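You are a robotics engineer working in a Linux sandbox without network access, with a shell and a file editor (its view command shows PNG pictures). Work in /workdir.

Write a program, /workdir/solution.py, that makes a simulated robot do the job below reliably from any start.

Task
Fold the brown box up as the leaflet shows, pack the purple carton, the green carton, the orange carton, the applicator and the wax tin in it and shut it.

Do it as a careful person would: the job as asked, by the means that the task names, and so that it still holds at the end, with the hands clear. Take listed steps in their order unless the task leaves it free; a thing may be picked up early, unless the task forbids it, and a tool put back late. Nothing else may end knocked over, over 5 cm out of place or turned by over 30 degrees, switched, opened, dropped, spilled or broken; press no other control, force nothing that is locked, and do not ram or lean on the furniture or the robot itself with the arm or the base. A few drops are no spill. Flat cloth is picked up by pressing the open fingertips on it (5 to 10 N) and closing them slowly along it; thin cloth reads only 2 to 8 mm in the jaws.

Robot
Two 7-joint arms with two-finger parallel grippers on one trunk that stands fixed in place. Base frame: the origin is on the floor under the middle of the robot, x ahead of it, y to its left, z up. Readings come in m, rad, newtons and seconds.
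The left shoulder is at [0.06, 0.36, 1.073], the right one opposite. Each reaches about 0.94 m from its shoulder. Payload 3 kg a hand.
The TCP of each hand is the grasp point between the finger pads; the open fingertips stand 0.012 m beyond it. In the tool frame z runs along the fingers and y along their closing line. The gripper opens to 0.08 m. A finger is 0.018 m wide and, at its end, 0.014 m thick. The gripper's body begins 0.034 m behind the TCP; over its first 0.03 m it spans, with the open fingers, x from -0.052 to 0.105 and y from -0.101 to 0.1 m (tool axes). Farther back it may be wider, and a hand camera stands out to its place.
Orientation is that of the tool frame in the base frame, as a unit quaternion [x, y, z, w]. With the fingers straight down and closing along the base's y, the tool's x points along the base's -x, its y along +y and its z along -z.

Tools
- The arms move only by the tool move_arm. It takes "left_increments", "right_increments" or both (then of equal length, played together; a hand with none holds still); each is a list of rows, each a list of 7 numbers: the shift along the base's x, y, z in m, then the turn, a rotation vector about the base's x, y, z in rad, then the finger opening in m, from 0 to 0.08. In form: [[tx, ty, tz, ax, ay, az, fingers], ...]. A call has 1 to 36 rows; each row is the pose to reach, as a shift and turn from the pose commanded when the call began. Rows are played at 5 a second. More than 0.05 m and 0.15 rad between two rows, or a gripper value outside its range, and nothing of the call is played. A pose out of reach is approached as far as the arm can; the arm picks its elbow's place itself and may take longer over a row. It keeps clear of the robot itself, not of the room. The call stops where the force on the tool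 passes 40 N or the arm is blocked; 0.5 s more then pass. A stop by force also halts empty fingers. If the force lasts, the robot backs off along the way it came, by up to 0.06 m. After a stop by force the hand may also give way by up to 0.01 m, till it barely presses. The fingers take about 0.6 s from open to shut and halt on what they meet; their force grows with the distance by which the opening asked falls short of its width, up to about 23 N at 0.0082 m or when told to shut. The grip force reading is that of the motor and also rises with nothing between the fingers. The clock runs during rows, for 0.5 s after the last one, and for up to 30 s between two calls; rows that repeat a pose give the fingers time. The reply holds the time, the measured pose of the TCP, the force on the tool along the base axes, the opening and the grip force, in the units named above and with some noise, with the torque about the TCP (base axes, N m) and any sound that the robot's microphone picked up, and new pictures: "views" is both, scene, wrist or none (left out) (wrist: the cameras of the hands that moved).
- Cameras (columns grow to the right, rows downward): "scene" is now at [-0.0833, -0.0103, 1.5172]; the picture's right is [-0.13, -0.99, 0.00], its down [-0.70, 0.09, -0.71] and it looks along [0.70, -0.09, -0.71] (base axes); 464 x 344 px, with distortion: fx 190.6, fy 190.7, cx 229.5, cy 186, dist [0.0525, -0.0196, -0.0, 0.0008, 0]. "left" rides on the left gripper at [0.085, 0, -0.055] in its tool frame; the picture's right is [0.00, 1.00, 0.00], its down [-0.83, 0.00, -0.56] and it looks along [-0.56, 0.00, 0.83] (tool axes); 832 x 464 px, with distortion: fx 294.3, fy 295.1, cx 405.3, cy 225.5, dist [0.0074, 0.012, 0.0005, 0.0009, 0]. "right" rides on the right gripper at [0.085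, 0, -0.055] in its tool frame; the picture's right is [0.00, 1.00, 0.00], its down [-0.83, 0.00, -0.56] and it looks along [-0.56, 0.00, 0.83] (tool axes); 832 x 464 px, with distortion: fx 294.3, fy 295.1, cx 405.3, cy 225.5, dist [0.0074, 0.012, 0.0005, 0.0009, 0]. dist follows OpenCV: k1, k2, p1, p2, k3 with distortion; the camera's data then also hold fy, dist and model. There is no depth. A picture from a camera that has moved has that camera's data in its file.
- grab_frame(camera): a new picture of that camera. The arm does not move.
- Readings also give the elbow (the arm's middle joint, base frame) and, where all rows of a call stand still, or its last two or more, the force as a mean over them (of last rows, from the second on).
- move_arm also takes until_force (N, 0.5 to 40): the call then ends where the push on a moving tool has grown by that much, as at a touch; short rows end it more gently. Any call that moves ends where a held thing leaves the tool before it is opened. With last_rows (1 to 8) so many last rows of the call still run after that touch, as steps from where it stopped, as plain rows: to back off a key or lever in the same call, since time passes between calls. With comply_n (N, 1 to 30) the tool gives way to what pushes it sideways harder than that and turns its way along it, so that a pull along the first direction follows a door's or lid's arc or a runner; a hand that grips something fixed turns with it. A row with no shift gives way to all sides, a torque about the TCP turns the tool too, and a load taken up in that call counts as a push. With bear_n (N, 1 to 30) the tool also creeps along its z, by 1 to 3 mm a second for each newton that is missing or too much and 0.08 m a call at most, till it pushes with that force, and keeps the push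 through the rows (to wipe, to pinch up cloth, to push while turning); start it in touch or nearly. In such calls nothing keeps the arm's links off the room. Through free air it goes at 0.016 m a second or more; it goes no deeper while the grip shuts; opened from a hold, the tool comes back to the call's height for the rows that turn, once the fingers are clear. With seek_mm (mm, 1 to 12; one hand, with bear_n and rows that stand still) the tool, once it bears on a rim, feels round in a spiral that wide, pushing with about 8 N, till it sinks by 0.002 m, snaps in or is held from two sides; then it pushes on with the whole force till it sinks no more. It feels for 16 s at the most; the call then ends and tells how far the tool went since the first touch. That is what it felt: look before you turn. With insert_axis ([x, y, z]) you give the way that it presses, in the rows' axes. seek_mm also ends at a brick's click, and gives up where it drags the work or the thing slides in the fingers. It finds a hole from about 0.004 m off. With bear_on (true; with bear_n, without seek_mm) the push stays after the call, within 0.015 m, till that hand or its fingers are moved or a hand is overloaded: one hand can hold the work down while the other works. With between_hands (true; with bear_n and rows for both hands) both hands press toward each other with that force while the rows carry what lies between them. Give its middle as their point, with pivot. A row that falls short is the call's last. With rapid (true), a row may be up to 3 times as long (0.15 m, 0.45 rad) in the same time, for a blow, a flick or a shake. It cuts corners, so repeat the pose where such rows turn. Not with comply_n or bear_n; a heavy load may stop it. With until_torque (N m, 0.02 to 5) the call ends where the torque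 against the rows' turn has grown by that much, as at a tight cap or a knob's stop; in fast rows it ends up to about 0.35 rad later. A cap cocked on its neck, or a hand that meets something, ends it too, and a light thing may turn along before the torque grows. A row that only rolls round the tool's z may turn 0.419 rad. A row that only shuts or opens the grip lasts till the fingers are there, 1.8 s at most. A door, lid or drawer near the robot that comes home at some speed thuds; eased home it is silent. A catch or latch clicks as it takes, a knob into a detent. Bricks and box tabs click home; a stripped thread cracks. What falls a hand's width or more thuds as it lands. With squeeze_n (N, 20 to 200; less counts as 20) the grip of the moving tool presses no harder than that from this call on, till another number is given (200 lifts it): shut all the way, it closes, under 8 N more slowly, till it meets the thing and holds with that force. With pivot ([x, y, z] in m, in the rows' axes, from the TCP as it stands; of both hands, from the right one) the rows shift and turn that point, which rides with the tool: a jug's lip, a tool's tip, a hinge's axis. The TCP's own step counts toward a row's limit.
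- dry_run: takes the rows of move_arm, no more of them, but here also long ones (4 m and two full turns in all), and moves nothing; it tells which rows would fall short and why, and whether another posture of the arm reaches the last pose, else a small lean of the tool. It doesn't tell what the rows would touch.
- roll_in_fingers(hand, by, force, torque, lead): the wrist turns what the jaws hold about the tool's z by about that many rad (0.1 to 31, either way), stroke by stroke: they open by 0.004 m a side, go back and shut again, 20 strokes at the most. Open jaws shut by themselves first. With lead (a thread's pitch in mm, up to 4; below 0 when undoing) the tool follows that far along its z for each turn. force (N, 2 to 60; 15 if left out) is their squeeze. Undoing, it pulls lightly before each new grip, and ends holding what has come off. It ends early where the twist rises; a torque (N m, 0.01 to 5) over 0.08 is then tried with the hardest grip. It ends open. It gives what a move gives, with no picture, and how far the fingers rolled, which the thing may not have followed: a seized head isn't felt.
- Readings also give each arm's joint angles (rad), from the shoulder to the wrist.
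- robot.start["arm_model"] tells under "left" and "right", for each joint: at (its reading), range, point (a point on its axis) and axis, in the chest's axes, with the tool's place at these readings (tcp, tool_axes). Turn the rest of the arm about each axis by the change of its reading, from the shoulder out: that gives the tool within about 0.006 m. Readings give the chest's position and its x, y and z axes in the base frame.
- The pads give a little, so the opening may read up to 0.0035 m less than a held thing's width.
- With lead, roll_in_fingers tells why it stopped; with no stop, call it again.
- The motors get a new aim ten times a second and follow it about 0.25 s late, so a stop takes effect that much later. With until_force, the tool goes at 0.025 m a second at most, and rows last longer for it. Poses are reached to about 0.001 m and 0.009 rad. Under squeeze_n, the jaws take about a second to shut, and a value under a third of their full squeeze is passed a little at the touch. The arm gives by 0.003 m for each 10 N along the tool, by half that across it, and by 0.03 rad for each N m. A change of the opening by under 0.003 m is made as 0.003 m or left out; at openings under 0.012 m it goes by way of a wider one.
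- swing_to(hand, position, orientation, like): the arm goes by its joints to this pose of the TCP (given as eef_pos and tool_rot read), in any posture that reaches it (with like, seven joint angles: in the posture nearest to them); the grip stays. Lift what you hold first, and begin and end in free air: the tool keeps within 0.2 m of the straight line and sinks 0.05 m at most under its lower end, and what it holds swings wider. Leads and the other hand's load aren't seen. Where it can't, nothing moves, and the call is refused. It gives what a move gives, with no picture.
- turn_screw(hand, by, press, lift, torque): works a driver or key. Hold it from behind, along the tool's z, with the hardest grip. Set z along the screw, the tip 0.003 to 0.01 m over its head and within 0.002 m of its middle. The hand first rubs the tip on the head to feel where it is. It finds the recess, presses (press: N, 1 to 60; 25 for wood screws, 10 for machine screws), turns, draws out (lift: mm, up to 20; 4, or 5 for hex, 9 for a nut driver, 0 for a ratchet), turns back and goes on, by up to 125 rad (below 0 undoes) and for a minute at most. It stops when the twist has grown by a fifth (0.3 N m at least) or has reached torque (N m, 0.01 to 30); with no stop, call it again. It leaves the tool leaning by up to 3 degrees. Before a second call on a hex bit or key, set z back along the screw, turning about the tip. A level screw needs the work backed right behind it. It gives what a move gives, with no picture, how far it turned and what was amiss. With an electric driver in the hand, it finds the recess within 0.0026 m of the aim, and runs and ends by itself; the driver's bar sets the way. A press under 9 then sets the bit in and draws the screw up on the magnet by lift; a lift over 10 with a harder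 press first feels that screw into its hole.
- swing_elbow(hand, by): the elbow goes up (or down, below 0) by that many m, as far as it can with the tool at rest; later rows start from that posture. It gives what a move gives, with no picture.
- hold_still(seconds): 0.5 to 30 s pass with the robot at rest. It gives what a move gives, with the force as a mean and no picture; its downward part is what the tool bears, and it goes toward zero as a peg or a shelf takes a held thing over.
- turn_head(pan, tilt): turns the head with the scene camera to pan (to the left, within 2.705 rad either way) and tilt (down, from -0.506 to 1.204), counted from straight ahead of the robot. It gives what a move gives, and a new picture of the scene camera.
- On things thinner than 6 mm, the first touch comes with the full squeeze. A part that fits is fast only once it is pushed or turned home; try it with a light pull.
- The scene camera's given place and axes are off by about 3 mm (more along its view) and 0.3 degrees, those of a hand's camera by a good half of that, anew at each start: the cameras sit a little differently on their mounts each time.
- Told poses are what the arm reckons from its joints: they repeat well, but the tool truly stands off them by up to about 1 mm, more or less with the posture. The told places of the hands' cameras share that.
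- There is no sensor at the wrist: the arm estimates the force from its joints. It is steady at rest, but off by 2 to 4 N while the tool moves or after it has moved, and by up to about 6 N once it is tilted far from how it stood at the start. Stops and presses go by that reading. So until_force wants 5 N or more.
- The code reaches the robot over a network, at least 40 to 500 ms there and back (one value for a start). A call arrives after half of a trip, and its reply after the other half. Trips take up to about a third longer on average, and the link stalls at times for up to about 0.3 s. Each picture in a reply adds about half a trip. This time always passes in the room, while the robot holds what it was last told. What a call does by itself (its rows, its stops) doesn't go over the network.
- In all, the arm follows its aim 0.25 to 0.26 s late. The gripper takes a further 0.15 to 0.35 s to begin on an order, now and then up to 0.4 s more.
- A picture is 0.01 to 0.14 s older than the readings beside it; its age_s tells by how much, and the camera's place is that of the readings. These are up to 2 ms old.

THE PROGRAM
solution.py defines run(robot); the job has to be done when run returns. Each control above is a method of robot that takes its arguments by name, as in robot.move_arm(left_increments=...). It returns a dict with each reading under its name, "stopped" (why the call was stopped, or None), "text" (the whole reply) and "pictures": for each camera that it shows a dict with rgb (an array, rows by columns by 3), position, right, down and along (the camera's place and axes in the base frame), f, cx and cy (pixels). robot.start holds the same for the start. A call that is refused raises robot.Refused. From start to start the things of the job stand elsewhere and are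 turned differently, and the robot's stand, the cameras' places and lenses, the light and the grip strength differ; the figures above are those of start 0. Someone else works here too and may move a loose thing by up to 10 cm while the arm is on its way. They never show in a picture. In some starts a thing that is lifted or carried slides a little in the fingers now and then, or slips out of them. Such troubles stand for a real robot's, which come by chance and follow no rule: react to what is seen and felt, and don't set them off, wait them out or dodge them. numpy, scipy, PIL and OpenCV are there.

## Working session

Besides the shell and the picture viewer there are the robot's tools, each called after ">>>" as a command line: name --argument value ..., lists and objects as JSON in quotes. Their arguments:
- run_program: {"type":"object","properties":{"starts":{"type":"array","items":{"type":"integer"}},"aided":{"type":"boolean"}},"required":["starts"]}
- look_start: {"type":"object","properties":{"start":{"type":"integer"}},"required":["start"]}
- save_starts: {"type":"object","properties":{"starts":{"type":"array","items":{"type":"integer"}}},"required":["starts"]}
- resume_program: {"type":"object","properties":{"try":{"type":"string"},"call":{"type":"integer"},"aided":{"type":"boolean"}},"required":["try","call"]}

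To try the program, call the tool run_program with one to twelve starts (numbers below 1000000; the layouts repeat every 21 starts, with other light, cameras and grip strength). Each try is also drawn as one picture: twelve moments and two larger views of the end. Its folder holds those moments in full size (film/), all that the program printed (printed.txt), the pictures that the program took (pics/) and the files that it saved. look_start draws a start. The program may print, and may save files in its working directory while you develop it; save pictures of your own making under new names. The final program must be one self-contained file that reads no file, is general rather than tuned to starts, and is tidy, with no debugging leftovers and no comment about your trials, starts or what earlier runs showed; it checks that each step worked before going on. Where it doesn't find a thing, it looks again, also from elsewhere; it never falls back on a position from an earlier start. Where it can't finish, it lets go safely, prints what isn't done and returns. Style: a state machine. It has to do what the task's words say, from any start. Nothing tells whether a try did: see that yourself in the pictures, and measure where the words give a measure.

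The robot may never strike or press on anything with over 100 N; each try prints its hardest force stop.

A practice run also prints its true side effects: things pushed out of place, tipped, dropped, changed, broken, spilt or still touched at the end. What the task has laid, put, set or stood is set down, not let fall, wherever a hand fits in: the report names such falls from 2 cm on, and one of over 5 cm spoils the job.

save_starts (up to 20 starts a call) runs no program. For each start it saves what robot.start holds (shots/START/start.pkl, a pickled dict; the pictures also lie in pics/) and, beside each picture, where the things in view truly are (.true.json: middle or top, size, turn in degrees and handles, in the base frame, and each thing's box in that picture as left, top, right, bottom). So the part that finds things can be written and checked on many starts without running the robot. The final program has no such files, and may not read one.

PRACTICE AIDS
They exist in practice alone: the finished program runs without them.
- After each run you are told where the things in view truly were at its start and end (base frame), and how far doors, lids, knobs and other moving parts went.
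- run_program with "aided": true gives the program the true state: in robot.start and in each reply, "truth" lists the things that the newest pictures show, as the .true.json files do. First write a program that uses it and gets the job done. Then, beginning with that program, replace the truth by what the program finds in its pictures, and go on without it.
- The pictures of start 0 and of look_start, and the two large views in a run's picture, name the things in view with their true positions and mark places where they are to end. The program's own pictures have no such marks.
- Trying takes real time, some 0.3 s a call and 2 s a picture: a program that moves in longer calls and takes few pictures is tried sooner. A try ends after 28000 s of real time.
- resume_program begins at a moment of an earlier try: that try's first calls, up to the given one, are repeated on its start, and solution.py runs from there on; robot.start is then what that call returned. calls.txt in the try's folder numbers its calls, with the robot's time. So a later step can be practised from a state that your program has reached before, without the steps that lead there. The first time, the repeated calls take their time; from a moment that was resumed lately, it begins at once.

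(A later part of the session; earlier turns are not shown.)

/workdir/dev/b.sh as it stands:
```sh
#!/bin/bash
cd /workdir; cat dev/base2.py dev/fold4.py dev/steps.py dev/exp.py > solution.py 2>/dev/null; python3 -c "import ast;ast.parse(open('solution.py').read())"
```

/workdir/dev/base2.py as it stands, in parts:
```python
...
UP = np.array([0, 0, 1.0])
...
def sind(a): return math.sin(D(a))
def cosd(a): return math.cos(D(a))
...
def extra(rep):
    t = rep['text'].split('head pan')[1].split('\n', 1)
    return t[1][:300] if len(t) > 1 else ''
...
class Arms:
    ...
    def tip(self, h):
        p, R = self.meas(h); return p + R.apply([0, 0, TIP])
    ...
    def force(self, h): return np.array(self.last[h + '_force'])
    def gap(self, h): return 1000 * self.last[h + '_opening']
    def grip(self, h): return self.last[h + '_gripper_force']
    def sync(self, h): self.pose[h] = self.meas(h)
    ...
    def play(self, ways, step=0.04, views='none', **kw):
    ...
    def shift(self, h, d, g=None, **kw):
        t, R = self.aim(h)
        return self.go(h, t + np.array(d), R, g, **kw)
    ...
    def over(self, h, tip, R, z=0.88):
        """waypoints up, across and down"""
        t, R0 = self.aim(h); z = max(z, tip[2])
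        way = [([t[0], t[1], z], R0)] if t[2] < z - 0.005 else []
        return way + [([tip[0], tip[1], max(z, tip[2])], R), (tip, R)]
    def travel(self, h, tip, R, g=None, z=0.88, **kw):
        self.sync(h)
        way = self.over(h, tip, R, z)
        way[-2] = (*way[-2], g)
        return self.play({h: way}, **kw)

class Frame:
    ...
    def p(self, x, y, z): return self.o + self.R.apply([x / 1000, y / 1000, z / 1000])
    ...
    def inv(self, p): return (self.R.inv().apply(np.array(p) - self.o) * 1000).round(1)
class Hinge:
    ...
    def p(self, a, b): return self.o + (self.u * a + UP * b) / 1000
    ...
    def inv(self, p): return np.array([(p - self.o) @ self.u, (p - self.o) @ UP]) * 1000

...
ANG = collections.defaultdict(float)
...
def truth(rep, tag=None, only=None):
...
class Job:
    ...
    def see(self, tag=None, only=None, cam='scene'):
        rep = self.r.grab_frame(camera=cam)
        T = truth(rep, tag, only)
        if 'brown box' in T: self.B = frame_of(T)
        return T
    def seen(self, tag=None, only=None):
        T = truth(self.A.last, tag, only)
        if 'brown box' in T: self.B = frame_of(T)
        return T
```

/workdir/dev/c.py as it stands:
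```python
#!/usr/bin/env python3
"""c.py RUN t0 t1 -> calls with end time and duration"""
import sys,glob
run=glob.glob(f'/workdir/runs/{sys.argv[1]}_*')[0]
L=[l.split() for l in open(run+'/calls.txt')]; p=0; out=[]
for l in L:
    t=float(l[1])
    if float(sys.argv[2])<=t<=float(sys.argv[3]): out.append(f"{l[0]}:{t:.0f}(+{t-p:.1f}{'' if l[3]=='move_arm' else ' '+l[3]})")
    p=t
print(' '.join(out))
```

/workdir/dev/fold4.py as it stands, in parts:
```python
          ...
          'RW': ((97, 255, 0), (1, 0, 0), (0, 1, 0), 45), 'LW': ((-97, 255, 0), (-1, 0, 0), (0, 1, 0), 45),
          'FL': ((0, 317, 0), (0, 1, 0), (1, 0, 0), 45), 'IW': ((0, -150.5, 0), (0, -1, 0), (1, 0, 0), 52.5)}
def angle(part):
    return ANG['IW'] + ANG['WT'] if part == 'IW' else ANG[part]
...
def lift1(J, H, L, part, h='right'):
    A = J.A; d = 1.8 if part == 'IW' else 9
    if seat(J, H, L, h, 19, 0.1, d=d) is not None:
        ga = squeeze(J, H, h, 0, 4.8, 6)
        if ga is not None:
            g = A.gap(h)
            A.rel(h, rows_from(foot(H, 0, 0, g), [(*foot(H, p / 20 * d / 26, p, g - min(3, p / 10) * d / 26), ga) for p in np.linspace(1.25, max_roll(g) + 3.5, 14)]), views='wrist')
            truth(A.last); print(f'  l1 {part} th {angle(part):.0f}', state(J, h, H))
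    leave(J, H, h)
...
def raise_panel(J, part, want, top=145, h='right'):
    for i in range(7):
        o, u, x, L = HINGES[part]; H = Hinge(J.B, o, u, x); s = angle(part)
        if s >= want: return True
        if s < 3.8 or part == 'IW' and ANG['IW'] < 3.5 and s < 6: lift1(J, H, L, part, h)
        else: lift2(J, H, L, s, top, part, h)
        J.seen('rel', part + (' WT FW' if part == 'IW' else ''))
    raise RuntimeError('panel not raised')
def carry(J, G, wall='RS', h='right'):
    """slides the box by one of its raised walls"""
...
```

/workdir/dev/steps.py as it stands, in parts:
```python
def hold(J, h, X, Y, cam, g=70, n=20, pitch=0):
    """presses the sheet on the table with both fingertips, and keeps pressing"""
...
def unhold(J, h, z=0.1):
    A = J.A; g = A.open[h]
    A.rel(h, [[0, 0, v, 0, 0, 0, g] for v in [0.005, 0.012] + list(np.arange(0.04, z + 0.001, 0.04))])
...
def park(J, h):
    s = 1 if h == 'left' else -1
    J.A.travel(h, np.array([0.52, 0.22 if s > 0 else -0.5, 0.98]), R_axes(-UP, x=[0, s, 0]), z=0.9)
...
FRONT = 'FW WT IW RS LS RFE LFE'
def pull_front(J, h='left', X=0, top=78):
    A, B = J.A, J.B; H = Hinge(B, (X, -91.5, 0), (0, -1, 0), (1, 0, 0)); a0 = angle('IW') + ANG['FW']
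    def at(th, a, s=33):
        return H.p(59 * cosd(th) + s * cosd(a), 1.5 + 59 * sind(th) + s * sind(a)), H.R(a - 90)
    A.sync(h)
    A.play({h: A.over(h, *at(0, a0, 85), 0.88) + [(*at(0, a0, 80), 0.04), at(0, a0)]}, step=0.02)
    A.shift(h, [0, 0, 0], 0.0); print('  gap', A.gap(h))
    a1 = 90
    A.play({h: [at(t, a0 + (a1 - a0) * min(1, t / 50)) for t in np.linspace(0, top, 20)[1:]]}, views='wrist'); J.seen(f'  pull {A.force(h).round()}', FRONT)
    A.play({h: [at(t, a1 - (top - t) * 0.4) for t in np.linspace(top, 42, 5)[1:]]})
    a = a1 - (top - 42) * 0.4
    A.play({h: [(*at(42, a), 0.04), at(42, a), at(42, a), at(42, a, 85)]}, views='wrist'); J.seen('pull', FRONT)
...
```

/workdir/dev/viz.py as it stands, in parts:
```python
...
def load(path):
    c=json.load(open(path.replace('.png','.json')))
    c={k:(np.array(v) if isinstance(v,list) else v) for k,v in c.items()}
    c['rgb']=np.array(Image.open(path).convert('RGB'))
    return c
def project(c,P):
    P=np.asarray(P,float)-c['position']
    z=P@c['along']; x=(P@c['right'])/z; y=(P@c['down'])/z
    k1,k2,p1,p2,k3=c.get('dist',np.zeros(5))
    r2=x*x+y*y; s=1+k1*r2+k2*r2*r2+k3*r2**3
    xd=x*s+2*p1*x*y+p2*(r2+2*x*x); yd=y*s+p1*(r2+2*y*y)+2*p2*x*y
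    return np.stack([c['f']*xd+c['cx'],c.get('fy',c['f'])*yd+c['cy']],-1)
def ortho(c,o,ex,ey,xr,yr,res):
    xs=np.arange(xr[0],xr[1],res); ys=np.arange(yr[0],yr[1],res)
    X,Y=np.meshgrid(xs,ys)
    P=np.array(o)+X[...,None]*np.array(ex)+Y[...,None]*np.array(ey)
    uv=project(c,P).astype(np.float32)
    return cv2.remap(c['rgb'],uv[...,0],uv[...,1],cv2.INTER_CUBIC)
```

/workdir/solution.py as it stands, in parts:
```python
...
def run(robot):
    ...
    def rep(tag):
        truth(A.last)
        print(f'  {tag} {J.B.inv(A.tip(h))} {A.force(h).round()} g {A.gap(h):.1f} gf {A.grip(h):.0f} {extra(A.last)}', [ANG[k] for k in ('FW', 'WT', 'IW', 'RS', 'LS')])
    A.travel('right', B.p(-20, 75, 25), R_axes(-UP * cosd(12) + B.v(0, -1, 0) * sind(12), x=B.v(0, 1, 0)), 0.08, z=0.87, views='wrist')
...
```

>>> resume_program --try "045_start0" --call 169 --aided true

```text
start 0: the program ran to its end; ended at 449 s after 13 calls; force stops 1, the hardest at 40 N; side effects: care box front is still touched; care box inner is still touched; care box roll is still touched; picture: runs/046_start0/film.png
truly, at the start (base frame, m): brown box middle [0.702, -0.223, 0.741], turned 176.0 degrees; purple carton middle [0.873, 0.088, 0.757], turned 68.0 degrees; brown box inside top [0.702, -0.224, 0.743], turned 176.0 degrees; green carton middle [0.813, 0.113, 0.753], turned 68.0 degrees; orange carton middle [0.753, 0.137, 0.754], turned 68.0 degrees; applicator middle [0.699, 0.16, 0.755], turned 68.0 degrees; wax tin middle [0.639, 0.184, 0.754], turned 68.0 degrees; brown box right side middle [0.574, -0.214, 0.741], turned to 0.0 degrees (shut 90.0, open 0.0); brown box right front ear middle [0.583, -0.096, 0.741], turned to -0.0 degrees (shut 90.0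, open 0.0); brown box right back ear middle [0.566, -0.331, 0.741], turned to 0.0 degrees (shut 90.0, open 0.0); brown box front wall middle [0.711, -0.105, 0.741], turned to -0.0 degrees (shut 90.0, open 0.0); brown box back wall middle [0.694, -0.341, 0.741], turned to -0.0 degrees (shut 90.0, open 0.0); blue goods tray middle [0.757, 0.136, 0.744], turned 68.0 degrees; brown box wall top middle [0.713, -0.075, 0.741], turned to -0.0 degrees (shut 90.0, open 0.0); brown box right lid wing middle [0.568, -0.448, 0.741], turned to 0.0 degrees (shut 90.0, open 0.0); brown box inner wall middle [0.715, -0.046, 0.741], turned to -0.0 degrees (shut 90.0, open 0.0)
truly, at the end (base frame, m): brown box middle [0.629, -0.249, 0.742], turned -180.0 degrees; purple carton middle [0.873, 0.088, 0.757], turned 68.0 degrees; brown box inside top [0.629, -0.251, 0.743], turned -180.0 degrees; green carton middle [0.813, 0.113, 0.753], turned 68.0 degrees; orange carton middle [0.753, 0.137, 0.754], turned 68.0 degrees; brown box front wall middle [0.628, -0.158, 0.768], turned to 90.3 degrees (shut 90.0, open 0.0); brown box inner wall middle [0.628, -0.164, 0.771], turned to 116.2 degrees (shut 90.0, open 0.0); brown box wall top middle [0.628, -0.161, 0.796], turned to 63.5 degrees (shut 90.0, open 0.0); brown box back wall middle [0.629, -0.367, 0.742], turned to -0.0 degrees (shut 90.0, open 0.0); brown box left back ear middle [0.705, -0.35, 0.769], turned to 64.4 degrees (shut 90.0, open 0.0); brown box left front ear middle [0.701, -0.16, 0.769], turned to 89.8 degrees (shut 90.0, open 0.0); brown box right front ear middle [0.555, -0.161, 0.769], turned to 89.8 degrees (shut 90.0, open 0.0); brown box right back ear middle [0.55, -0.355, 0.769], turned to 52.3 degrees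 (shut 90.0, open 0.0); brown box left side middle [0.731, -0.249, 0.768], turned to 88.1 degrees (shut 90.0, open 0.0); brown box right side middle [0.526, -0.249, 0.768], turned to 88.1 degrees (shut 90.0, open 0.0); brown box lid middle [0.63, -0.48, 0.741], turned to 0.0 degrees (shut 90.0, open 0.0)
truly, parts that move: brown box right side turns from 90 (shut) to 0 (open) degrees: 0 at the start, 0 to 88.1 on the way, 88.1 at the end; brown box right front ear turns from 90 (shut) to 0 (open) degrees: -0 at the start, -0 to 90 on the way, 89.8 at the end; brown box right back ear turns from 90 (shut) to 0 (open) degrees: 0 at the start, 0 to 52.4 on the way, 52.3 at the end; brown box front wall turns from 90 (shut) to 0 (open) degrees: -0 at the start, -0 to 90.5 on the way, 90.3 at the end; brown box back wall turns from 90 (shut) to 0 (open) degrees: -0 at the start, -0.2 to -0 on the way, -0 at the end; brown box wall top turns from 90 (shut) to 0 (open) degrees: -0 at the start, -0 to 63.5 on the way, 63.5 at the end; brown box right lid wing turns from 90 (shut) to 0 (open) degrees: 0 at the start, 0 to 0.1 on the way, 0.1 at the end; brown box inner wall turns from 90 (shut) to 0 (open) degrees: -0 at the start, -0 to 124.2 on the way, 116.2 at the end
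start FW=90 IW=121 LS=88 RFE=90 RS=88 WT=58 (0.627, -0.247, -180.0, 0) t=0
  0 [  1.1 -87.8  12.1] [-2.  6. 17.] g 8.9 gf 17  [90.5, 60.1, 119.4, 88.0, 88.0]
  1 [  0.8 -87.6  12.2] [-2.  7. 22.] g 8.9 gf 16  [90.5, 60.5, 119.1, 88.0, 88.0]
  2 [  0.3 -86.7  12.1] [-5. 10. 29.] g 8.9 gf 17  [90.5, 60.8, 118.7, 88.0, 88.0]
  3 [  0.  -86.5  12. ] [-4.  9. 32.] g 8.9 gf 16  [90.4, 61.3, 118.3, 88.0, 88.0]
  STOP stopped in row 4 (left hand): the force on the tool passed its limit a
  4 [ -1.3 -86.4  12.2] [2. 1. 4.] g 9.2 gf 17 stops so far: 1, the hardest at 40 N
stopped in row 4 (left hand): the force on the tool passed its limit at 40 N (the readings are from after the stop); the commanded pose is now the measured one [90.3, 63.5, 116.2, 88.1, 88.1]
```

```bash
cd /workdir && ls runs/046_start0/pics | grep png; python3 - <<'EOF'
import glob
from PIL import Image
fs=sorted(glob.glob('runs/046_start0/pics/*right.png'))
ims=[Image.open(f).convert('RGB').rotate(180) for f in (fs[1],fs[-1])]
M=Image.new('RGB',(1500,1100))
M.paste(ims[0],(0,0))
for i,m in enumerate(ims): M.paste(m.crop((230,60,630,140)).resize((1500,300),Image.LANCZOS),(0,470+310*i))
M.save('tmp/a.png')
EOF
```

```text
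214_left.png
215_left.png
216_right.png
217_right.png
218_left.png
219_right.png
220_left.png
221_right.png
222_left.png
223_right.png
224_left.png
225_right.png
226_left.png
228_right.png
```

View /workdir/tmp/a.png

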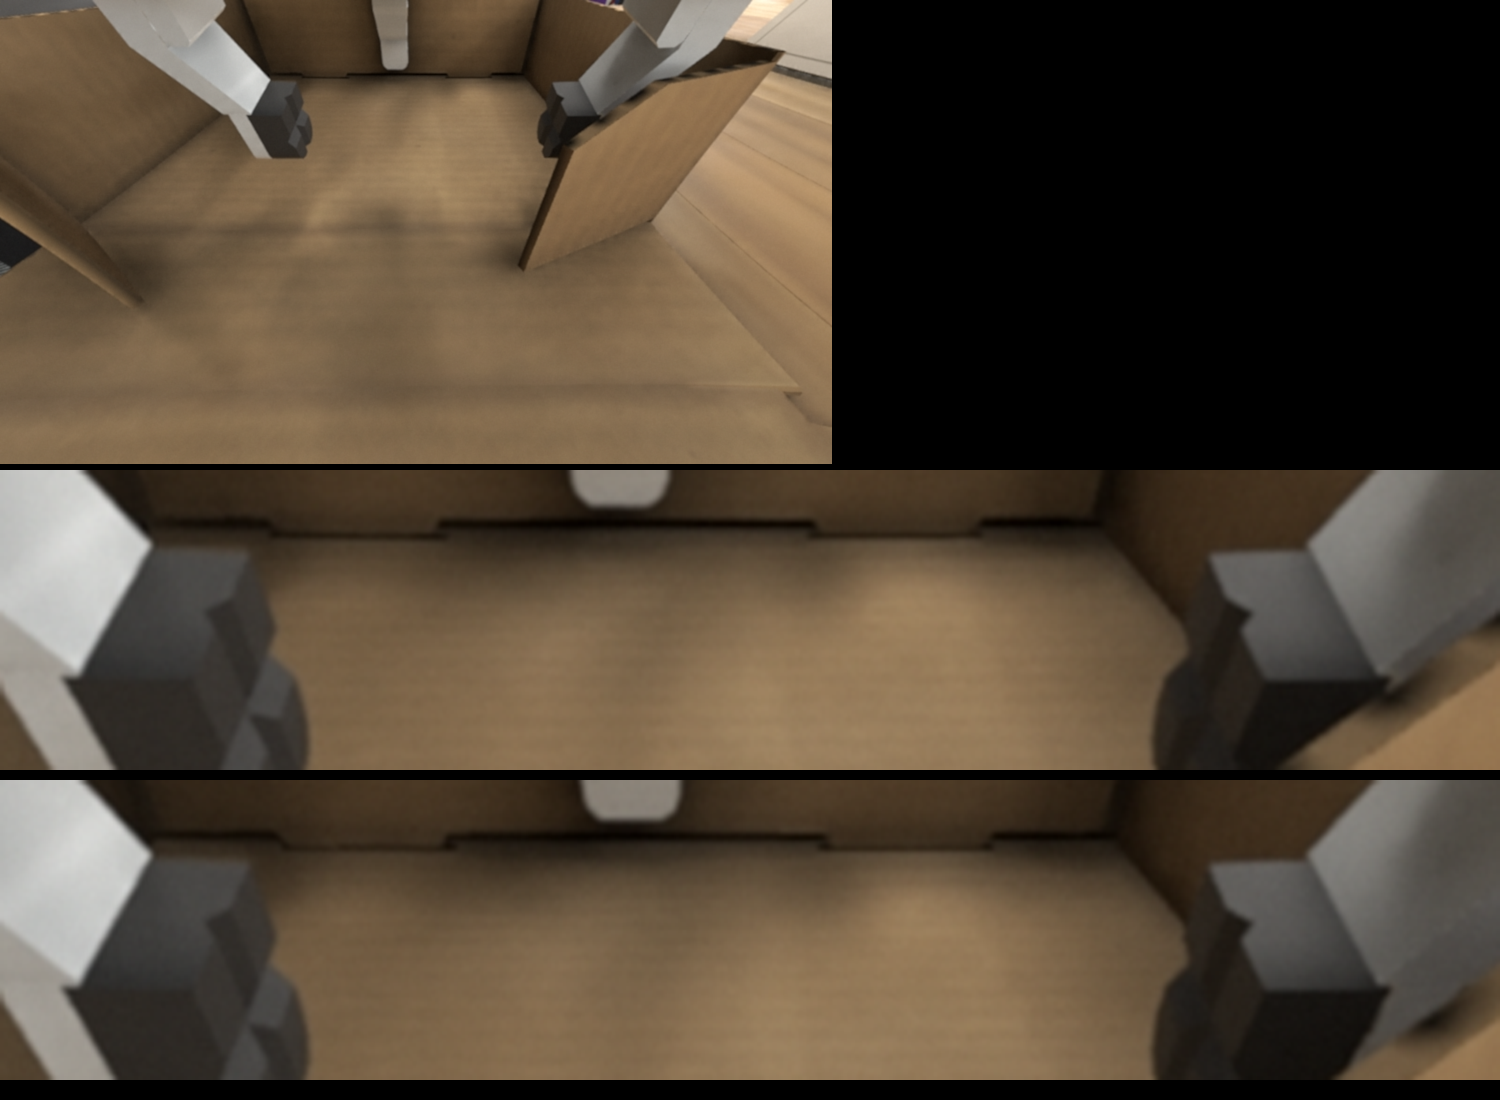

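```bash
cd /workdir && python3 - <<'EOF'
import json,glob,numpy as np,collections
d=json.load(open('shots/0/pics/000_right.true.json'))
print(type(d), list(d)[:5] if isinstance(d,dict) else '')
for k,v in d.items():
    if isinstance(v,list):
        for t in v:
            if 'wall top' in t['name'] or 'inner' in t['name'] or t['name']=='brown box': print(t)
    else: print(k,str(v)[:400])
EOF
ls runs/046_start0/pics | head
```

```text
<class 'dict'> ['time_s', 'things']
time_s 0.0
{'name': 'brown box', 'centre': [0.702, -0.223, 0.741], 'size': [0.203, 0.183, 0.003], 'yaw': 176.0, 'tilt': 0, 'foot_top_z': [0.74, 0.743], 'box': [324, 187, 461, 299]}
{'name': 'brown box wall top', 'centre': [0.713, -0.075, 0.741], 'moves': 'turns', 'axis': [1.0, -0.07, 0.0], 'pivot': [0.713, -0.078, 0.741], 'now': -0.0, 'shut_open': [90.0, 0.0], 'box': [471, 201, 504, 300]}
{'name': 'brown box inner wall', 'centre': [0.715, -0.046, 0.741], 'handles': [[0.716, -0.027, 0.741]], 'moves': 'turns', 'axis': [1.0, -0.07, 0.0], 'pivot': [0.713, -0.072, 0.741], 'now': -0.0, 'shut_open': [90.0, 0.0], 'box': [475, 201, 540, 300]}
214_left.json
214_left.png
215_left.json
215_left.png
216_right.json
216_right.png
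217_right.json
217_right.png
218_left.json
218_left.png
```

```bash
cd /workdir && cat > tmp/fit.py <<'EOF'
import json,glob,numpy as np,collections,sys
sys.path.insert(0,'dev'); import viz
from scipy.optimize import least_squares
D=collections.defaultdict(list); M=collections.defaultdict(list)
for s in range(20):
    for cam in ('scene','left','right'):
        f=f'shots/{s}/pics/000_{cam}'
        T={t['name']:t for t in json.load(open(f+'.true.json'))['things']}
        if 'brown box' not in T: continue
        c=viz.load(f+'.png'); b=T['brown box']; y=np.radians(b['yaw']); R=np.array([[np.cos(y),-np.sin(y),0],[np.sin(y),np.cos(y),0],[0,0,1]]); o=np.array([*b['centre'][:2],.74])
        H,W=c['rgb'].shape[:2]
        for n,t in T.items():
            if n.startswith('brown box') and 'inside' not in n:
                M[n].append(np.r_[R.T@(np.array(t['centre'])-o), R.T@(np.array(t.get('pivot',t['centre']))-o)]*1000)
                bx=t['box']
                if cam!='scene' and bx[0]>1 and bx[1]>1 and bx[2]<W-2 and bx[3]<H-2: D[n].append((c,R,o,bx))
for n in M:
    m=np.mean(M[n],0)
    def res(p):
        r=[]
        for c,R,o,bx in D[n]:
            P=np.array([[m[0]+a*p[0],m[1]+b*p[1],z] for a in(-1,1) for b in(-1,1) for z in(0,3)])/1000@R.T+o
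            uv=viz.project(c,P); r+=[(uv[:,0].max()-uv[:,0].min())-(bx[2]-bx[0]),(uv[:,1].max()-uv[:,1].min())-(bx[3]-bx[1])]
        return r
    if D[n]:
        f=least_squares(res,[50,20]); e=f'half {f.x.round(1)} rms {np.std(f.fun):.1f} n {len(D[n])}'
    else: e=''
    print(n[10:].ljust(16),m[[0,1]].round(1),'pivot',m[[3,4]].round(1),e)
EOF
python3 tmp/fit.py
```

```text
Traceback (most recent call last):
  File "/workdir/tmp/fit.py", line 15, in <module>
    bx=t['box']
       ~^^^^^^^
KeyError: 'box'
```

```bash
cd /workdir && sed -i "s/bx=t\['box'\]/bx=t.get('box',[0,0,0,0])/" tmp/fit.py && python3 tmp/fit.py
```

```text
                 [0. 0.] pivot [0. 0.] half [102.2  91.3] rms 1.4 n 25
right side       [128.4  -0.3] pivot [101.6  -0.3] half [26.5 88.9] rms 1.0 n 19
right front ear  [ 127.8 -117.9] pivot [128.5 -88.5] half [23.6 28.7] rms 2.0 n 32
right back ear   [128.3 117.2] pivot [128.9  87.9] half [22.8 28.6] rms 2.5 n 20
front wall       [  -0.3 -118.3] pivot [ -0.2 -91.7] half [102.9  26.4] rms 1.5 n 37
back wall        [  0.4 118.2] pivot [ 0.2 91.5] half [101.   26.8] rms 2.1 n 22
wall top         [  -0.3 -148.3] pivot [  -0.2 -144.6] half [98.6  2.6] rms 1.4 n 32
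right lid wing   [118.2 234.6] pivot [ 97.3 231.3] half [21.7 71.6] rms 2.5 n 13
inner wall       [  -0.4 -177.6] pivot [  -0.4 -151.5] half [97.6 25.5] rms 1.7 n 14
lid              [  0.5 231.2] pivot [  0.3 144.7] half [97.8 86.1] rms 0.8 n 10
left side        [-128.1    0.4] pivot [-101.4    0.3] half [25.9 87.6] rms 6.1 n 13
left back ear    [-127.5  118.1] pivot [-128.2   88.6] half [24.1 29.1] rms 0.8 n 8
left lid wing    [-117.9  235.3] pivot [-97.  231.5] half [19.9 74.9] rms 2.9 n 2
left front ear   [-128.1 -116.3] pivot [-129.6  -86.9] half [23.  28.8] rms 1.1 n 2
```

```bash
cd /workdir && python3 dev/c.py 044 426 445; cat > dev/exp.py <<'EOF'

def run(robot):
    J = Job(robot); A = J.A; J.zt = 0.85; J.verbose = False
    h = 'left'; A.open[h] = 0.0085
    J.see('start', FRONT, cam='left'); B = J.B
    def rep(tag):
        truth(A.last); f, w, i = ANG['FW'], ANG['WT'], ANG['IW']
        y = 53 * -cosd(f) - 7 * cosd(f + w) - 54.5 * cosd(f + w + i) - 91.5; z = 1.5 + 53 * sind(f) + 7 * sind(f + w) + 54.5 * sind(f + w + i)
        print(f'  {tag} {J.B.inv(A.tip(h))} {A.force(h).round()} g {A.gap(h):.1f} gf {A.grip(h):.0f} {extra(A.last)}', [ANG[k] for k in ('FW', 'WT', 'IW')], f'tab {y:.1f} {z:.1f}')
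    A.shift(h, [0, 0, 0], views='wrist'); rep('stay')
    A.shift(h, -UP * 0.004, step=0.001, views='wrist'); rep('press')
    A.shift(h, [0, 0, 0], 0.0, views='wrist'); rep('shut')
    A.shift(h, -UP * 0.003, step=0.001, views='wrist'); rep('press')
    A.shift(h, [0, 0, 0], 0.012, views='wrist'); rep('ease')
    A.shift(h, [0, 0, 0], 0.018, views='wrist'); rep('ease')
    A.shift(h, UP * 0.004, step=0.001, views='wrist'); rep('up')
    A.shift(h, UP * 0.004, step=0.001, views='wrist'); rep('up')
EOF
dev/b.sh
```

```text
164:426(+1.7) 165:426(+0.4 grab_frame) 166:428(+1.9) 167:430(+1.7) 168:431(+1.3) 169:433(+1.5) 170:434(+1.5) 171:436(+1.5) 172:438(+1.6) 173:439(+1.5) 174:440(+1.5) 175:442(+1.3) 176:444(+2.4)
```

>>> resume_program --try "044_start0" --call 170 --aided true

```text
start 0: the program ran to its end; ended at 448 s after 9 calls; force stops 0; side effects: care box front is still touched; care box inner is still touched; care box roll is still touched; picture: runs/047_start0/film.png
truly, at the start (base frame, m): brown box middle [0.702, -0.223, 0.741], turned 176.0 degrees; purple carton middle [0.873, 0.088, 0.757], turned 68.0 degrees; brown box inside top [0.702, -0.224, 0.743], turned 176.0 degrees; green carton middle [0.813, 0.113, 0.753], turned 68.0 degrees; orange carton middle [0.753, 0.137, 0.754], turned 68.0 degrees; applicator middle [0.699, 0.16, 0.755], turned 68.0 degrees; wax tin middle [0.639, 0.184, 0.754], turned 68.0 degrees; brown box right side middle [0.574, -0.214, 0.741], turned to 0.0 degrees (shut 90.0, open 0.0); brown box right front ear middle [0.583, -0.096, 0.741], turned to -0.0 degrees (shut 90.0, open 0.0); brown box right back ear middle [0.566, -0.331, 0.741], turned to 0.0 degrees (shut 90.0, open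 0.0); brown box front wall middle [0.711, -0.105, 0.741], turned to -0.0 degrees (shut 90.0, open 0.0); brown box back wall middle [0.694, -0.341, 0.741], turned to -0.0 degrees (shut 90.0, open 0.0); blue goods tray middle [0.757, 0.136, 0.744], turned 68.0 degrees; brown box wall top middle [0.713, -0.075, 0.741], turned to -0.0 degrees (shut 90.0, open 0.0); brown box right lid wing middle [0.568, -0.448, 0.741], turned to 0.0 degrees (shut 90.0, open 0.0); brown box inner wall middle [0.715, -0.046, 0.741], turned to -0.0 degrees (shut 90.0, open 0.0)
truly, at the end (base frame, m): brown box middle [0.628, -0.246, 0.742], turned -179.0 degrees; purple carton middle [0.873, 0.088, 0.757], turned 68.0 degrees; brown box inside top [0.628, -0.248, 0.743], turned -179.0 degrees; green carton middle [0.813, 0.113, 0.753], turned 68.0 degrees; orange carton middle [0.753, 0.137, 0.754], turned 68.0 degrees; wax tin middle [0.639, 0.184, 0.754], turned 68.0 degrees; brown box inner wall middle [0.627, -0.165, 0.773], turned to 110.3 degrees (shut 90.0, open 0.0); brown box front wall middle [0.627, -0.154, 0.768], turned to 89.4 degrees (shut 90.0, open 0.0); brown box wall top middle [0.627, -0.157, 0.796], turned to 57.6 degrees (shut 90.0, open 0.0); brown box right front ear middle [0.554, -0.158, 0.769], turned to 89.6 degrees (shut 90.0, open 0.0); brown box left side middle [0.73, -0.245, 0.769], turned to 87.6 degrees (shut 90.0, open 0.0); brown box right side middle [0.525, -0.247, 0.769], turned to 88.0 degrees (shut 90.0, open 0.0); brown box left back ear middle [0.705, -0.346, 0.77], turned to 64.4 degrees (shut 90.0, open 0.0); brown box back wall middle [0.629, -0.364, 0.742], turned to -0.5 degrees (shut 90.0, open 0.0); brown box right back ear middle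 [0.549, -0.353, 0.77], turned to 52.3 degrees (shut 90.0, open 0.0); brown box right lid wing middle [0.512, -0.482, 0.742], turned to 0.1 degrees (shut 90.0, open 0.0)
truly, parts that move: brown box right side turns from 90 (shut) to 0 (open) degrees: 0 at the start, 0 to 88 on the way, 88 at the end; brown box right front ear turns from 90 (shut) to 0 (open) degrees: -0 at the start, -0 to 90 on the way, 89.6 at the end; brown box right back ear turns from 90 (shut) to 0 (open) degrees: 0 at the start, 0 to 52.4 on the way, 52.3 at the end; brown box front wall turns from 90 (shut) to 0 (open) degrees: -0 at the start, -0 to 90.5 on the way, 89.4 at the end; brown box back wall turns from 90 (shut) to 0 (open) degrees: -0 at the start, -0.5 to -0 on the way, -0.5 at the end; brown box wall top turns from 90 (shut) to 0 (open) degrees: -0 at the start, -0 to 59.7 on the way, 57.6 at the end; brown box right lid wing turns from 90 (shut) to 0 (open) degrees: 0 at the start, 0 to 0.1 on the way, 0.1 at the end; brown box inner wall turns from 90 (shut) to 0 (open) degrees: -0 at the start, -0 to 124.3 on the way, 110.3 at the end
start FW=90 IW=120 LS=88 RFE=90 RS=88 WT=57 (0.626, -0.247, -180.0, 0) t=0
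  stay [  0.6 -87.   12.5] [-0.  4. 14.] g 10.5 gf 7  [90.4, 57.0, 120.0] tab -82.8 3.8
  press [ -0.4 -86.2  12.7] [-2.  5. 19.] g 10.8 gf 6  [90.4, 57.7, 119.5] tab -82.9 3.7
  shut [ -0.7 -86.1  12.5] [-1.  5. 19.] g 8.9 gf 23  [90.5, 59.3, 120.2] tab -85.0 3.5
  press [ -0.9 -85.9  12.4] [-3.  6. 22.] g 8.9 gf 23  [90.5, 59.7, 119.8] tab -85.0 3.5
  short left 0.0075 0.015 
  ease [ -1.2 -85.4  12.6] [1. 1. 1.] g 13.0 gf 2  [90.2, 56.8, 117.8] tab -80.5 4.0
  ease [ -1.2 -85.1  12.9] [2. 0. 2.] g 18.6 gf 2  [89.7, 53.3, 114.3] tab -74.2 5.5
  up [ -1.3 -84.9  12.4] [ 3.  0. 16.] g 18.9 gf 2  [89.4, 57.4, 110.1] tab -73.8 5.2
  up [ -1.1 -85.2  12.4] [ 6. -1. 10.] g 18.6 gf 2  [89.4, 57.6, 110.3] tab -74.2 5.1
```

```bash
cd /workdir
python3 dev/c.py 042 285 312
python3 - <<'EOF'
s=open('dev/fold4.py').read()
s=s.replace("'IW': ((0, -150.5, 0), (0, -1, 0), (1, 0, 0), 52.5)","'IW': ((0, -144.5, 0), (0, -1, 0), (1, 0, 0), 58.5)")
s=s.replace("d = 1.8 if part == 'IW' else 9","d = 9")
s=s.replace("if s < 3.8 or part == 'IW' and ANG['IW'] < 3.5 and s < 6: lift1","if s < 3.8: lift1")
open('dev/fold4.py','w').write(s)
s=open('dev/steps.py').read()
a=s.index('def pull_front')
s=s[:a]+'''def tab():
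    f, w, i = ANG['FW'], ANG['WT'], ANG['IW']
    return 'tab %.1f %.1f' % (53 * -cosd(f) - 7 * cosd(f + w) - 54.5 * cosd(f + w + i) - 91.5, 1.5 + 53 * sind(f) + 7 * sind(f + w) + 54.5 * sind(f + w + i))
def pull_front(J, h='left', X=0, top=80):
    A, B = J.A, J.B; H = Hinge(B, (X, -91.5, 0), (0, -1, 0), (1, 0, 0)); a0 = angle('IW') + ANG['FW']
    def at(th, a, s=39):
        return H.p(53 * cosd(th) + s * cosd(a), 1.5 + 53 * sind(th) + s * sind(a)), H.R(a - 90)
    A.sync(h)
    A.play({h: A.over(h, *at(0, a0, 85), 0.88) + [(*at(0, a0, 80), 0.04), at(0, a0)]}, step=0.02)
    A.shift(h, [0, 0, 0], 0.0); print('  gap', A.gap(h))
    a1 = 100
    A.play({h: [at(t, a0 + (a1 - a0) * min(1, t / 50)) for t in np.linspace(0, top, 20)[1:]]}, views='wrist'); J.seen(f'  pull {A.force(h).round()}', FRONT)
    A.play({h: [at(t, a1 - (top - t) * 0.4) for t in np.linspace(top, 42, 5)[1:]]})
    a = a1 - (top - 42) * 0.4
    A.play({h: [(*at(42, a), 0.04), at(42, a), at(42, a), at(42, a, 85)]}, views='wrist'); J.seen('pull', FRONT)
def roll_front(J, h='left', X=0):
    A, B = J.A, J.B; H = Hinge(B, (X, -91.5, 0), (0, -1, 0), (1, 0, 0)); th0 = ANG['FW']; a0 = angle('IW') + th0
    def pose(u, z, psi, g):
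        """inner finger's inner tip corner at u, z"""
        return H.p(u + g / 2 * cosd(psi), z + g / 2 * sind(psi)), H.R(psi), g / 1000
    def push(th, a, psi, g, r=34):
        p = np.array([53 * cosd(th) + r * cosd(a) + 1.5 * sind(a), 1.5 + 53 * sind(th) + r * sind(a) - 1.5 * cosd(a)])
        p += 14 * np.array([cosd(psi), sind(psi)]) * np.clip((190 + psi - a) / 20, 0, 1)
        return pose(*p, psi, g)
    t, R, g = push(th0, a0, -22, 50); t = t + H.u * 0.012
    A.travel(h, t, R, g, z=0.89)
    segs = [[push(th0 + (85 - th0) * s, a0 + (125 - a0) * s, -22 - 20 * s, 50) for s in np.linspace(0, 1, 8)],
            [push(86, 140, -42, 56), push(88, 155, -42, 52), pose(-34, 62, -40, 48)],
            [pose(-36, 54, -36, 46)], [pose(-35, 46, -28, 41)], [pose(-31, 36, -15, 34)],
            [pose(-25, 29, -5, 27), pose(-19, 25, 0, 21)], [pose(-15, 22, 0, 17), pose(-12, 20, 0, 13)], [pose(-9, 20, 0, 9), pose(-8, 20, 0, 0)]]
    for i, seg in enumerate(segs):
        if i == 3: unhold(J, 'right'); park(J, 'right')
        ok = A.play({h: seg}, step=0.005, views='wrist'); truth(A.last); J.seen(f'  roll {A.force(h).round()} g {A.gap(h):.1f} gf {A.grip(h):.0f} {tab()} {extra(A.last)}', FRONT)
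        if not ok: return
    A.shift(h, [0, 0, 0], 0.04); A.shift(h, [0, 0, 0], views='wrist'); J.seen('roll', FRONT)
'''
open('dev/steps.py','w').write(s)
open('dev/exp.py','w').write('''
def run(robot):
    J = Job(robot); A = J.A; J.zt = 0.85; J.verbose = False
    J.see('ears')
    raise_panel(J, 'IW', 50, 130)
    hold(J, 'right', 0, 35, (0, 1), 80, 20, 15)
    pull_front(J)
    roll_front(J)
''')
EOF
dev/b.sh
```

```text
111:287(+6.4) 112:289(+2.5) 113:291(+1.7) 114:295(+4.4) 115:296(+0.3 grab_frame) 116:300(+4.3) 117:302(+2.5) 118:304(+1.6) 119:306(+2.4) 120:308(+1.3) 121:309(+1.4) 122:310(+1.4)
```

>>> resume_program --try "042_start0" --call 114 --aided true

```text
start 0: the program ran to its end; ended at 400 s after 39 calls; force stops 0; side effects: care box is still touched; picture: runs/048_start0/film.png
truly, at the start (base frame, m): brown box middle [0.702, -0.223, 0.741], turned 176.0 degrees; purple carton middle [0.873, 0.088, 0.757], turned 68.0 degrees; brown box inside top [0.702, -0.224, 0.743], turned 176.0 degrees; green carton middle [0.813, 0.113, 0.753], turned 68.0 degrees; orange carton middle [0.753, 0.137, 0.754], turned 68.0 degrees; applicator middle [0.699, 0.16, 0.755], turned 68.0 degrees; wax tin middle [0.639, 0.184, 0.754], turned 68.0 degrees; brown box right side middle [0.574, -0.214, 0.741], turned to 0.0 degrees (shut 90.0, open 0.0); brown box right front ear middle [0.583, -0.096, 0.741], turned to -0.0 degrees (shut 90.0, open 0.0); brown box right back ear middle [0.566, -0.331, 0.741], turned to 0.0 degrees (shut 90.0, open 0.0); brown box front wall middle [0.711, -0.105, 0.741], turned to -0.0 degrees (shut 90.0, open 0.0); brown box back wall middle [0.694, -0.341, 0.741], turned to -0.0 degrees (shut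 90.0, open 0.0); blue goods tray middle [0.757, 0.136, 0.744], turned 68.0 degrees; brown box wall top middle [0.713, -0.075, 0.741], turned to -0.0 degrees (shut 90.0, open 0.0); brown box right lid wing middle [0.568, -0.448, 0.741], turned to 0.0 degrees (shut 90.0, open 0.0); brown box inner wall middle [0.715, -0.046, 0.741], turned to -0.0 degrees (shut 90.0, open 0.0)
truly, at the end (base frame, m): brown box middle [0.626, -0.273, 0.741], turned -180.0 degrees; purple carton middle [0.873, 0.088, 0.757], turned 68.0 degrees; brown box inside top [0.626, -0.274, 0.743], turned -180.0 degrees; green carton middle [0.813, 0.113, 0.753], turned 68.0 degrees; orange carton middle [0.753, 0.137, 0.754], turned 68.0 degrees; applicator middle [0.699, 0.16, 0.755], turned 68.0 degrees; brown box back wall middle [0.626, -0.391, 0.741], turned to 0.1 degrees (shut 90.0, open 0.0); brown box inner wall middle [0.625, -0.14, 0.806], turned to 0.9 degrees (shut 90.0, open 0.0); brown box left back ear middle [0.708, -0.373, 0.773], turned to 64.7 degrees (shut 90.0, open 0.0); brown box right side middle [0.52, -0.273, 0.768], turned to 81.5 degrees (shut 90.0, open 0.0); brown box left side middle [0.733, -0.272, 0.768], turned to 77.5 degrees (shut 90.0, open 0.0); brown box wall top middle [0.625, -0.138, 0.776], turned to 56.9 degrees (shut 90.0, open 0.0); brown box front wall middle [0.625, -0.159, 0.757], turned to 36.2 degrees (shut 90.0, open 0.0); brown box left front ear middle [0.704, -0.177, 0.774], turned to 77.3 degrees (shut 90.0, open 0.0); brown box right front ear middle [0.548, -0.178, 0.772], turned to 77.1 degrees (shut 90.0, open 0.0); brown box lid middle [0.627, -0.504, 0.742], turned to -0.1 degrees (shut 90.0, open 0.0)
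truly, parts that move: brown box right side turns from 90 (shut) to 0 (open) degrees: 0 at the start, 0 to 88.6 on the way, 81.5 at the end; brown box right front ear turns from 90 (shut) to 0 (open) degrees: -0 at the start, -22.6 to 149.8 on the way, 77.1 at the end; brown box right back ear turns from 90 (shut) to 0 (open) degrees: 0 at the start, -22.8 to 105.5 on the way, 53 at the end; brown box front wall turns from 90 (shut) to 0 (open) degrees: -0 at the start, -0.1 to 74.5 on the way, 36.2 at the end; brown box back wall turns from 90 (shut) to 0 (open) degrees: -0 at the start, -0.3 to 0.2 on the way, 0.1 at the end; brown box wall top turns from 90 (shut) to 0 (open) degrees: -0 at the start, -0.1 to 131.9 on the way, 56.9 at the end; brown box right lid wing turns from 90 (shut) to 0 (open) degrees: 0 at the start, 0 to 0.2 on the way, 0.2 at the end; brown box inner wall turns from 90 (shut) to 0 (open) degrees: -0 at the start, -4.6 to 13.9 on the way, 0.9 at the end
ears LBE=65 LS=80 RFE=77 RS=86 (0.629, -0.219, 180.0, 0) t=0
  l1 IW th 4 psi 33.8 a -11.0 zB 38.5 F 0,16 g 52.1 gf 0
rel FW=-0 IW=-1 WT=6 (0.629, -0.225, 180.0, 0) t=316
  l2 IW d=31 n=3 plan 57 th 59 psi 34.4 a -32.4 zB 48.2 F 2,21 g 68.0 gf 2
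rel FW=-0 IW=-0 WT=19 (0.628, -0.23, 180.0, 0) t=336
  l2 IW d=33 n=15 plan 70 th 58 psi 33.4 a -33.9 zB 48.2 F 3,25 g 69.1 gf 10
rel FW=-0 IW=0 WT=26 (0.627, -0.243, -180.0, 0) t=354
  l2 IW d=36 n=22 plan 130 th 140 psi 27.9 a -34.3 zB 15.8 F 4,20 g 15.9 gf 0
rel FW=-0 IW=1 WT=68 (0.626, -0.272, -180.0, 0) t=373
  hold right 22 [-1. -1. 22.] [-0.4 35.1  5.2]
  gap 2.7
  far left [ 0.626  -0.1669  0.8288] 0.713
  far left [ 0.626  -0.1705  0.8302] 0.715
  far left [ 0.626  -0.1743  0.8313] 0.718
  far left [ 0.626  -0.1781  0.8321] 0.72
  pull [ 7.  4. -4.] FW=74 IW=-4 LFE=85 LS=78 RFE=86 RS=82 WT=31 (0.625, -0.272, -179.0, 0) t=395
  short left 0.0386 0.221 
  short left 0.0505 0.215 
pull FW=36 IW=1 LFE=77 LS=78 RFE=77 RS=82 WT=57 (0.626, -0.273, -180.0, 0) t=397
  short left 0.1291 0.498 
  short left 0.0949 0.797 
  roll [ 1. -0. -0.] g 49.7 gf 0 tab -130.1 94.2  FW=36 IW=1 LFE=77 LS=78 RFE=77 RS=82 WT=57 (0.626, -0.273, -180.0, 0) t=400
```

```bash
cd /workdir && cat > tmp/lay.py <<'EOF'
import json,numpy as np,sys,cv2
sys.path.insert(0,'dev'); import viz
tiles=[]
for s in range(20):
    c=viz.load(f'shots/{s}/pics/000_scene.png')
    im=viz.ortho(c,[0,0,.74],[0,-1,0],[-1,0,0],(-.5,.9),(-1.15,-.42),0.0036)
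    def px(x,y): return (int((-y+.5)/.0036),int((-x+1.15)/.0036))
    im=np.ascontiguousarray(im)
    for y in (0,-.2,-.4,-.6): cv2.line(im,px(.45,y),px(.50,y),(255,0,0),1)
    for x in (.53,.63,.73,.83,.93): cv2.line(im,px(x,.5),px(x,.45),(255,0,0),1)
    cv2.rectangle(im,px(.53,-.2+.206),px(.73,-.2-.362),(255,0,0),1)
    cv2.putText(im,str(s),(5,20),0,.7,(255,255,0),2)
    tiles.append(im)
M=np.vstack([np.hstack(tiles[i*4:i*4+4]) for i in range(5)])
cv2.imwrite('tmp/a.png',M[...,::-1])
EOF
python3 tmp/lay.py
```

```text
(no output)
```

View /workdir/tmp/a.png

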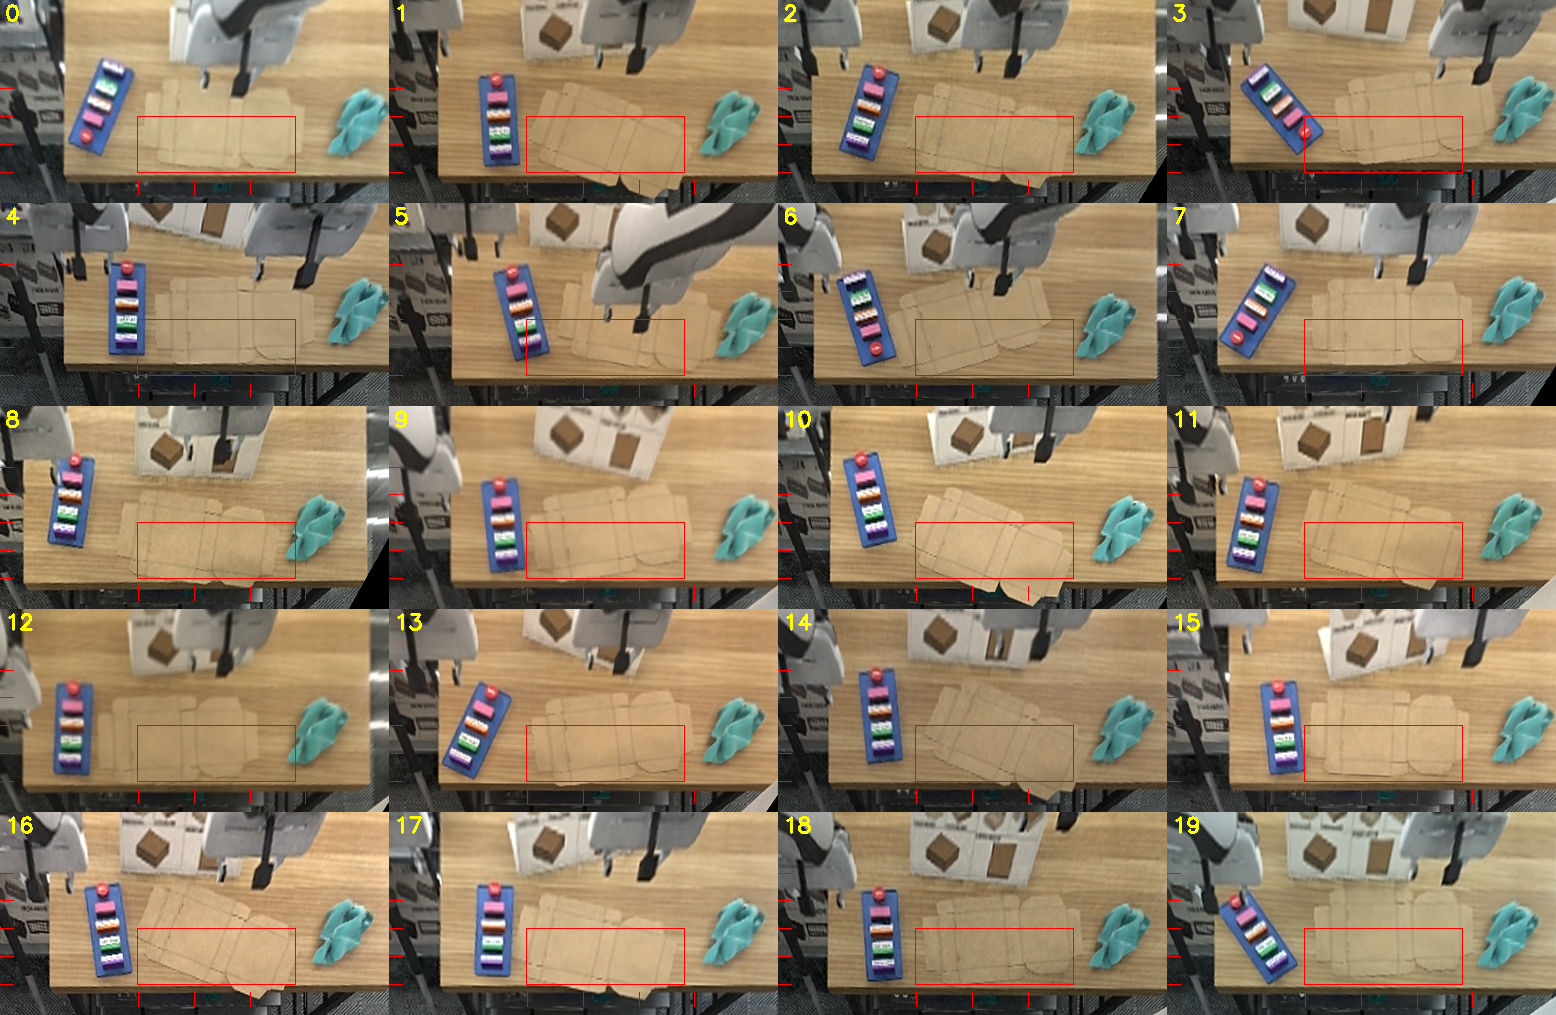

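```bash
cd /workdir
python3 dev/c.py 048 365 385; cat > dev/exp.py <<'EOF'

def run(robot):
    J = Job(robot); A = J.A; J.zt = 0.87; J.verbose = False
    J.see('ears')
    carry(J, Frame((0.63, -0.21), math.pi))
    hold(J, 'right', 0, 35, (0, 1), 80, 20, 15)
    pull_front(J)
    roll_front(J)
EOF
dev/b.sh
```

```text
140:368(+6.5) 141:370(+1.4) 142:373(+3.3) 143:378(+4.7) 144:379(+1.4) 145:381(+2.4) 146:383(+1.3)
```

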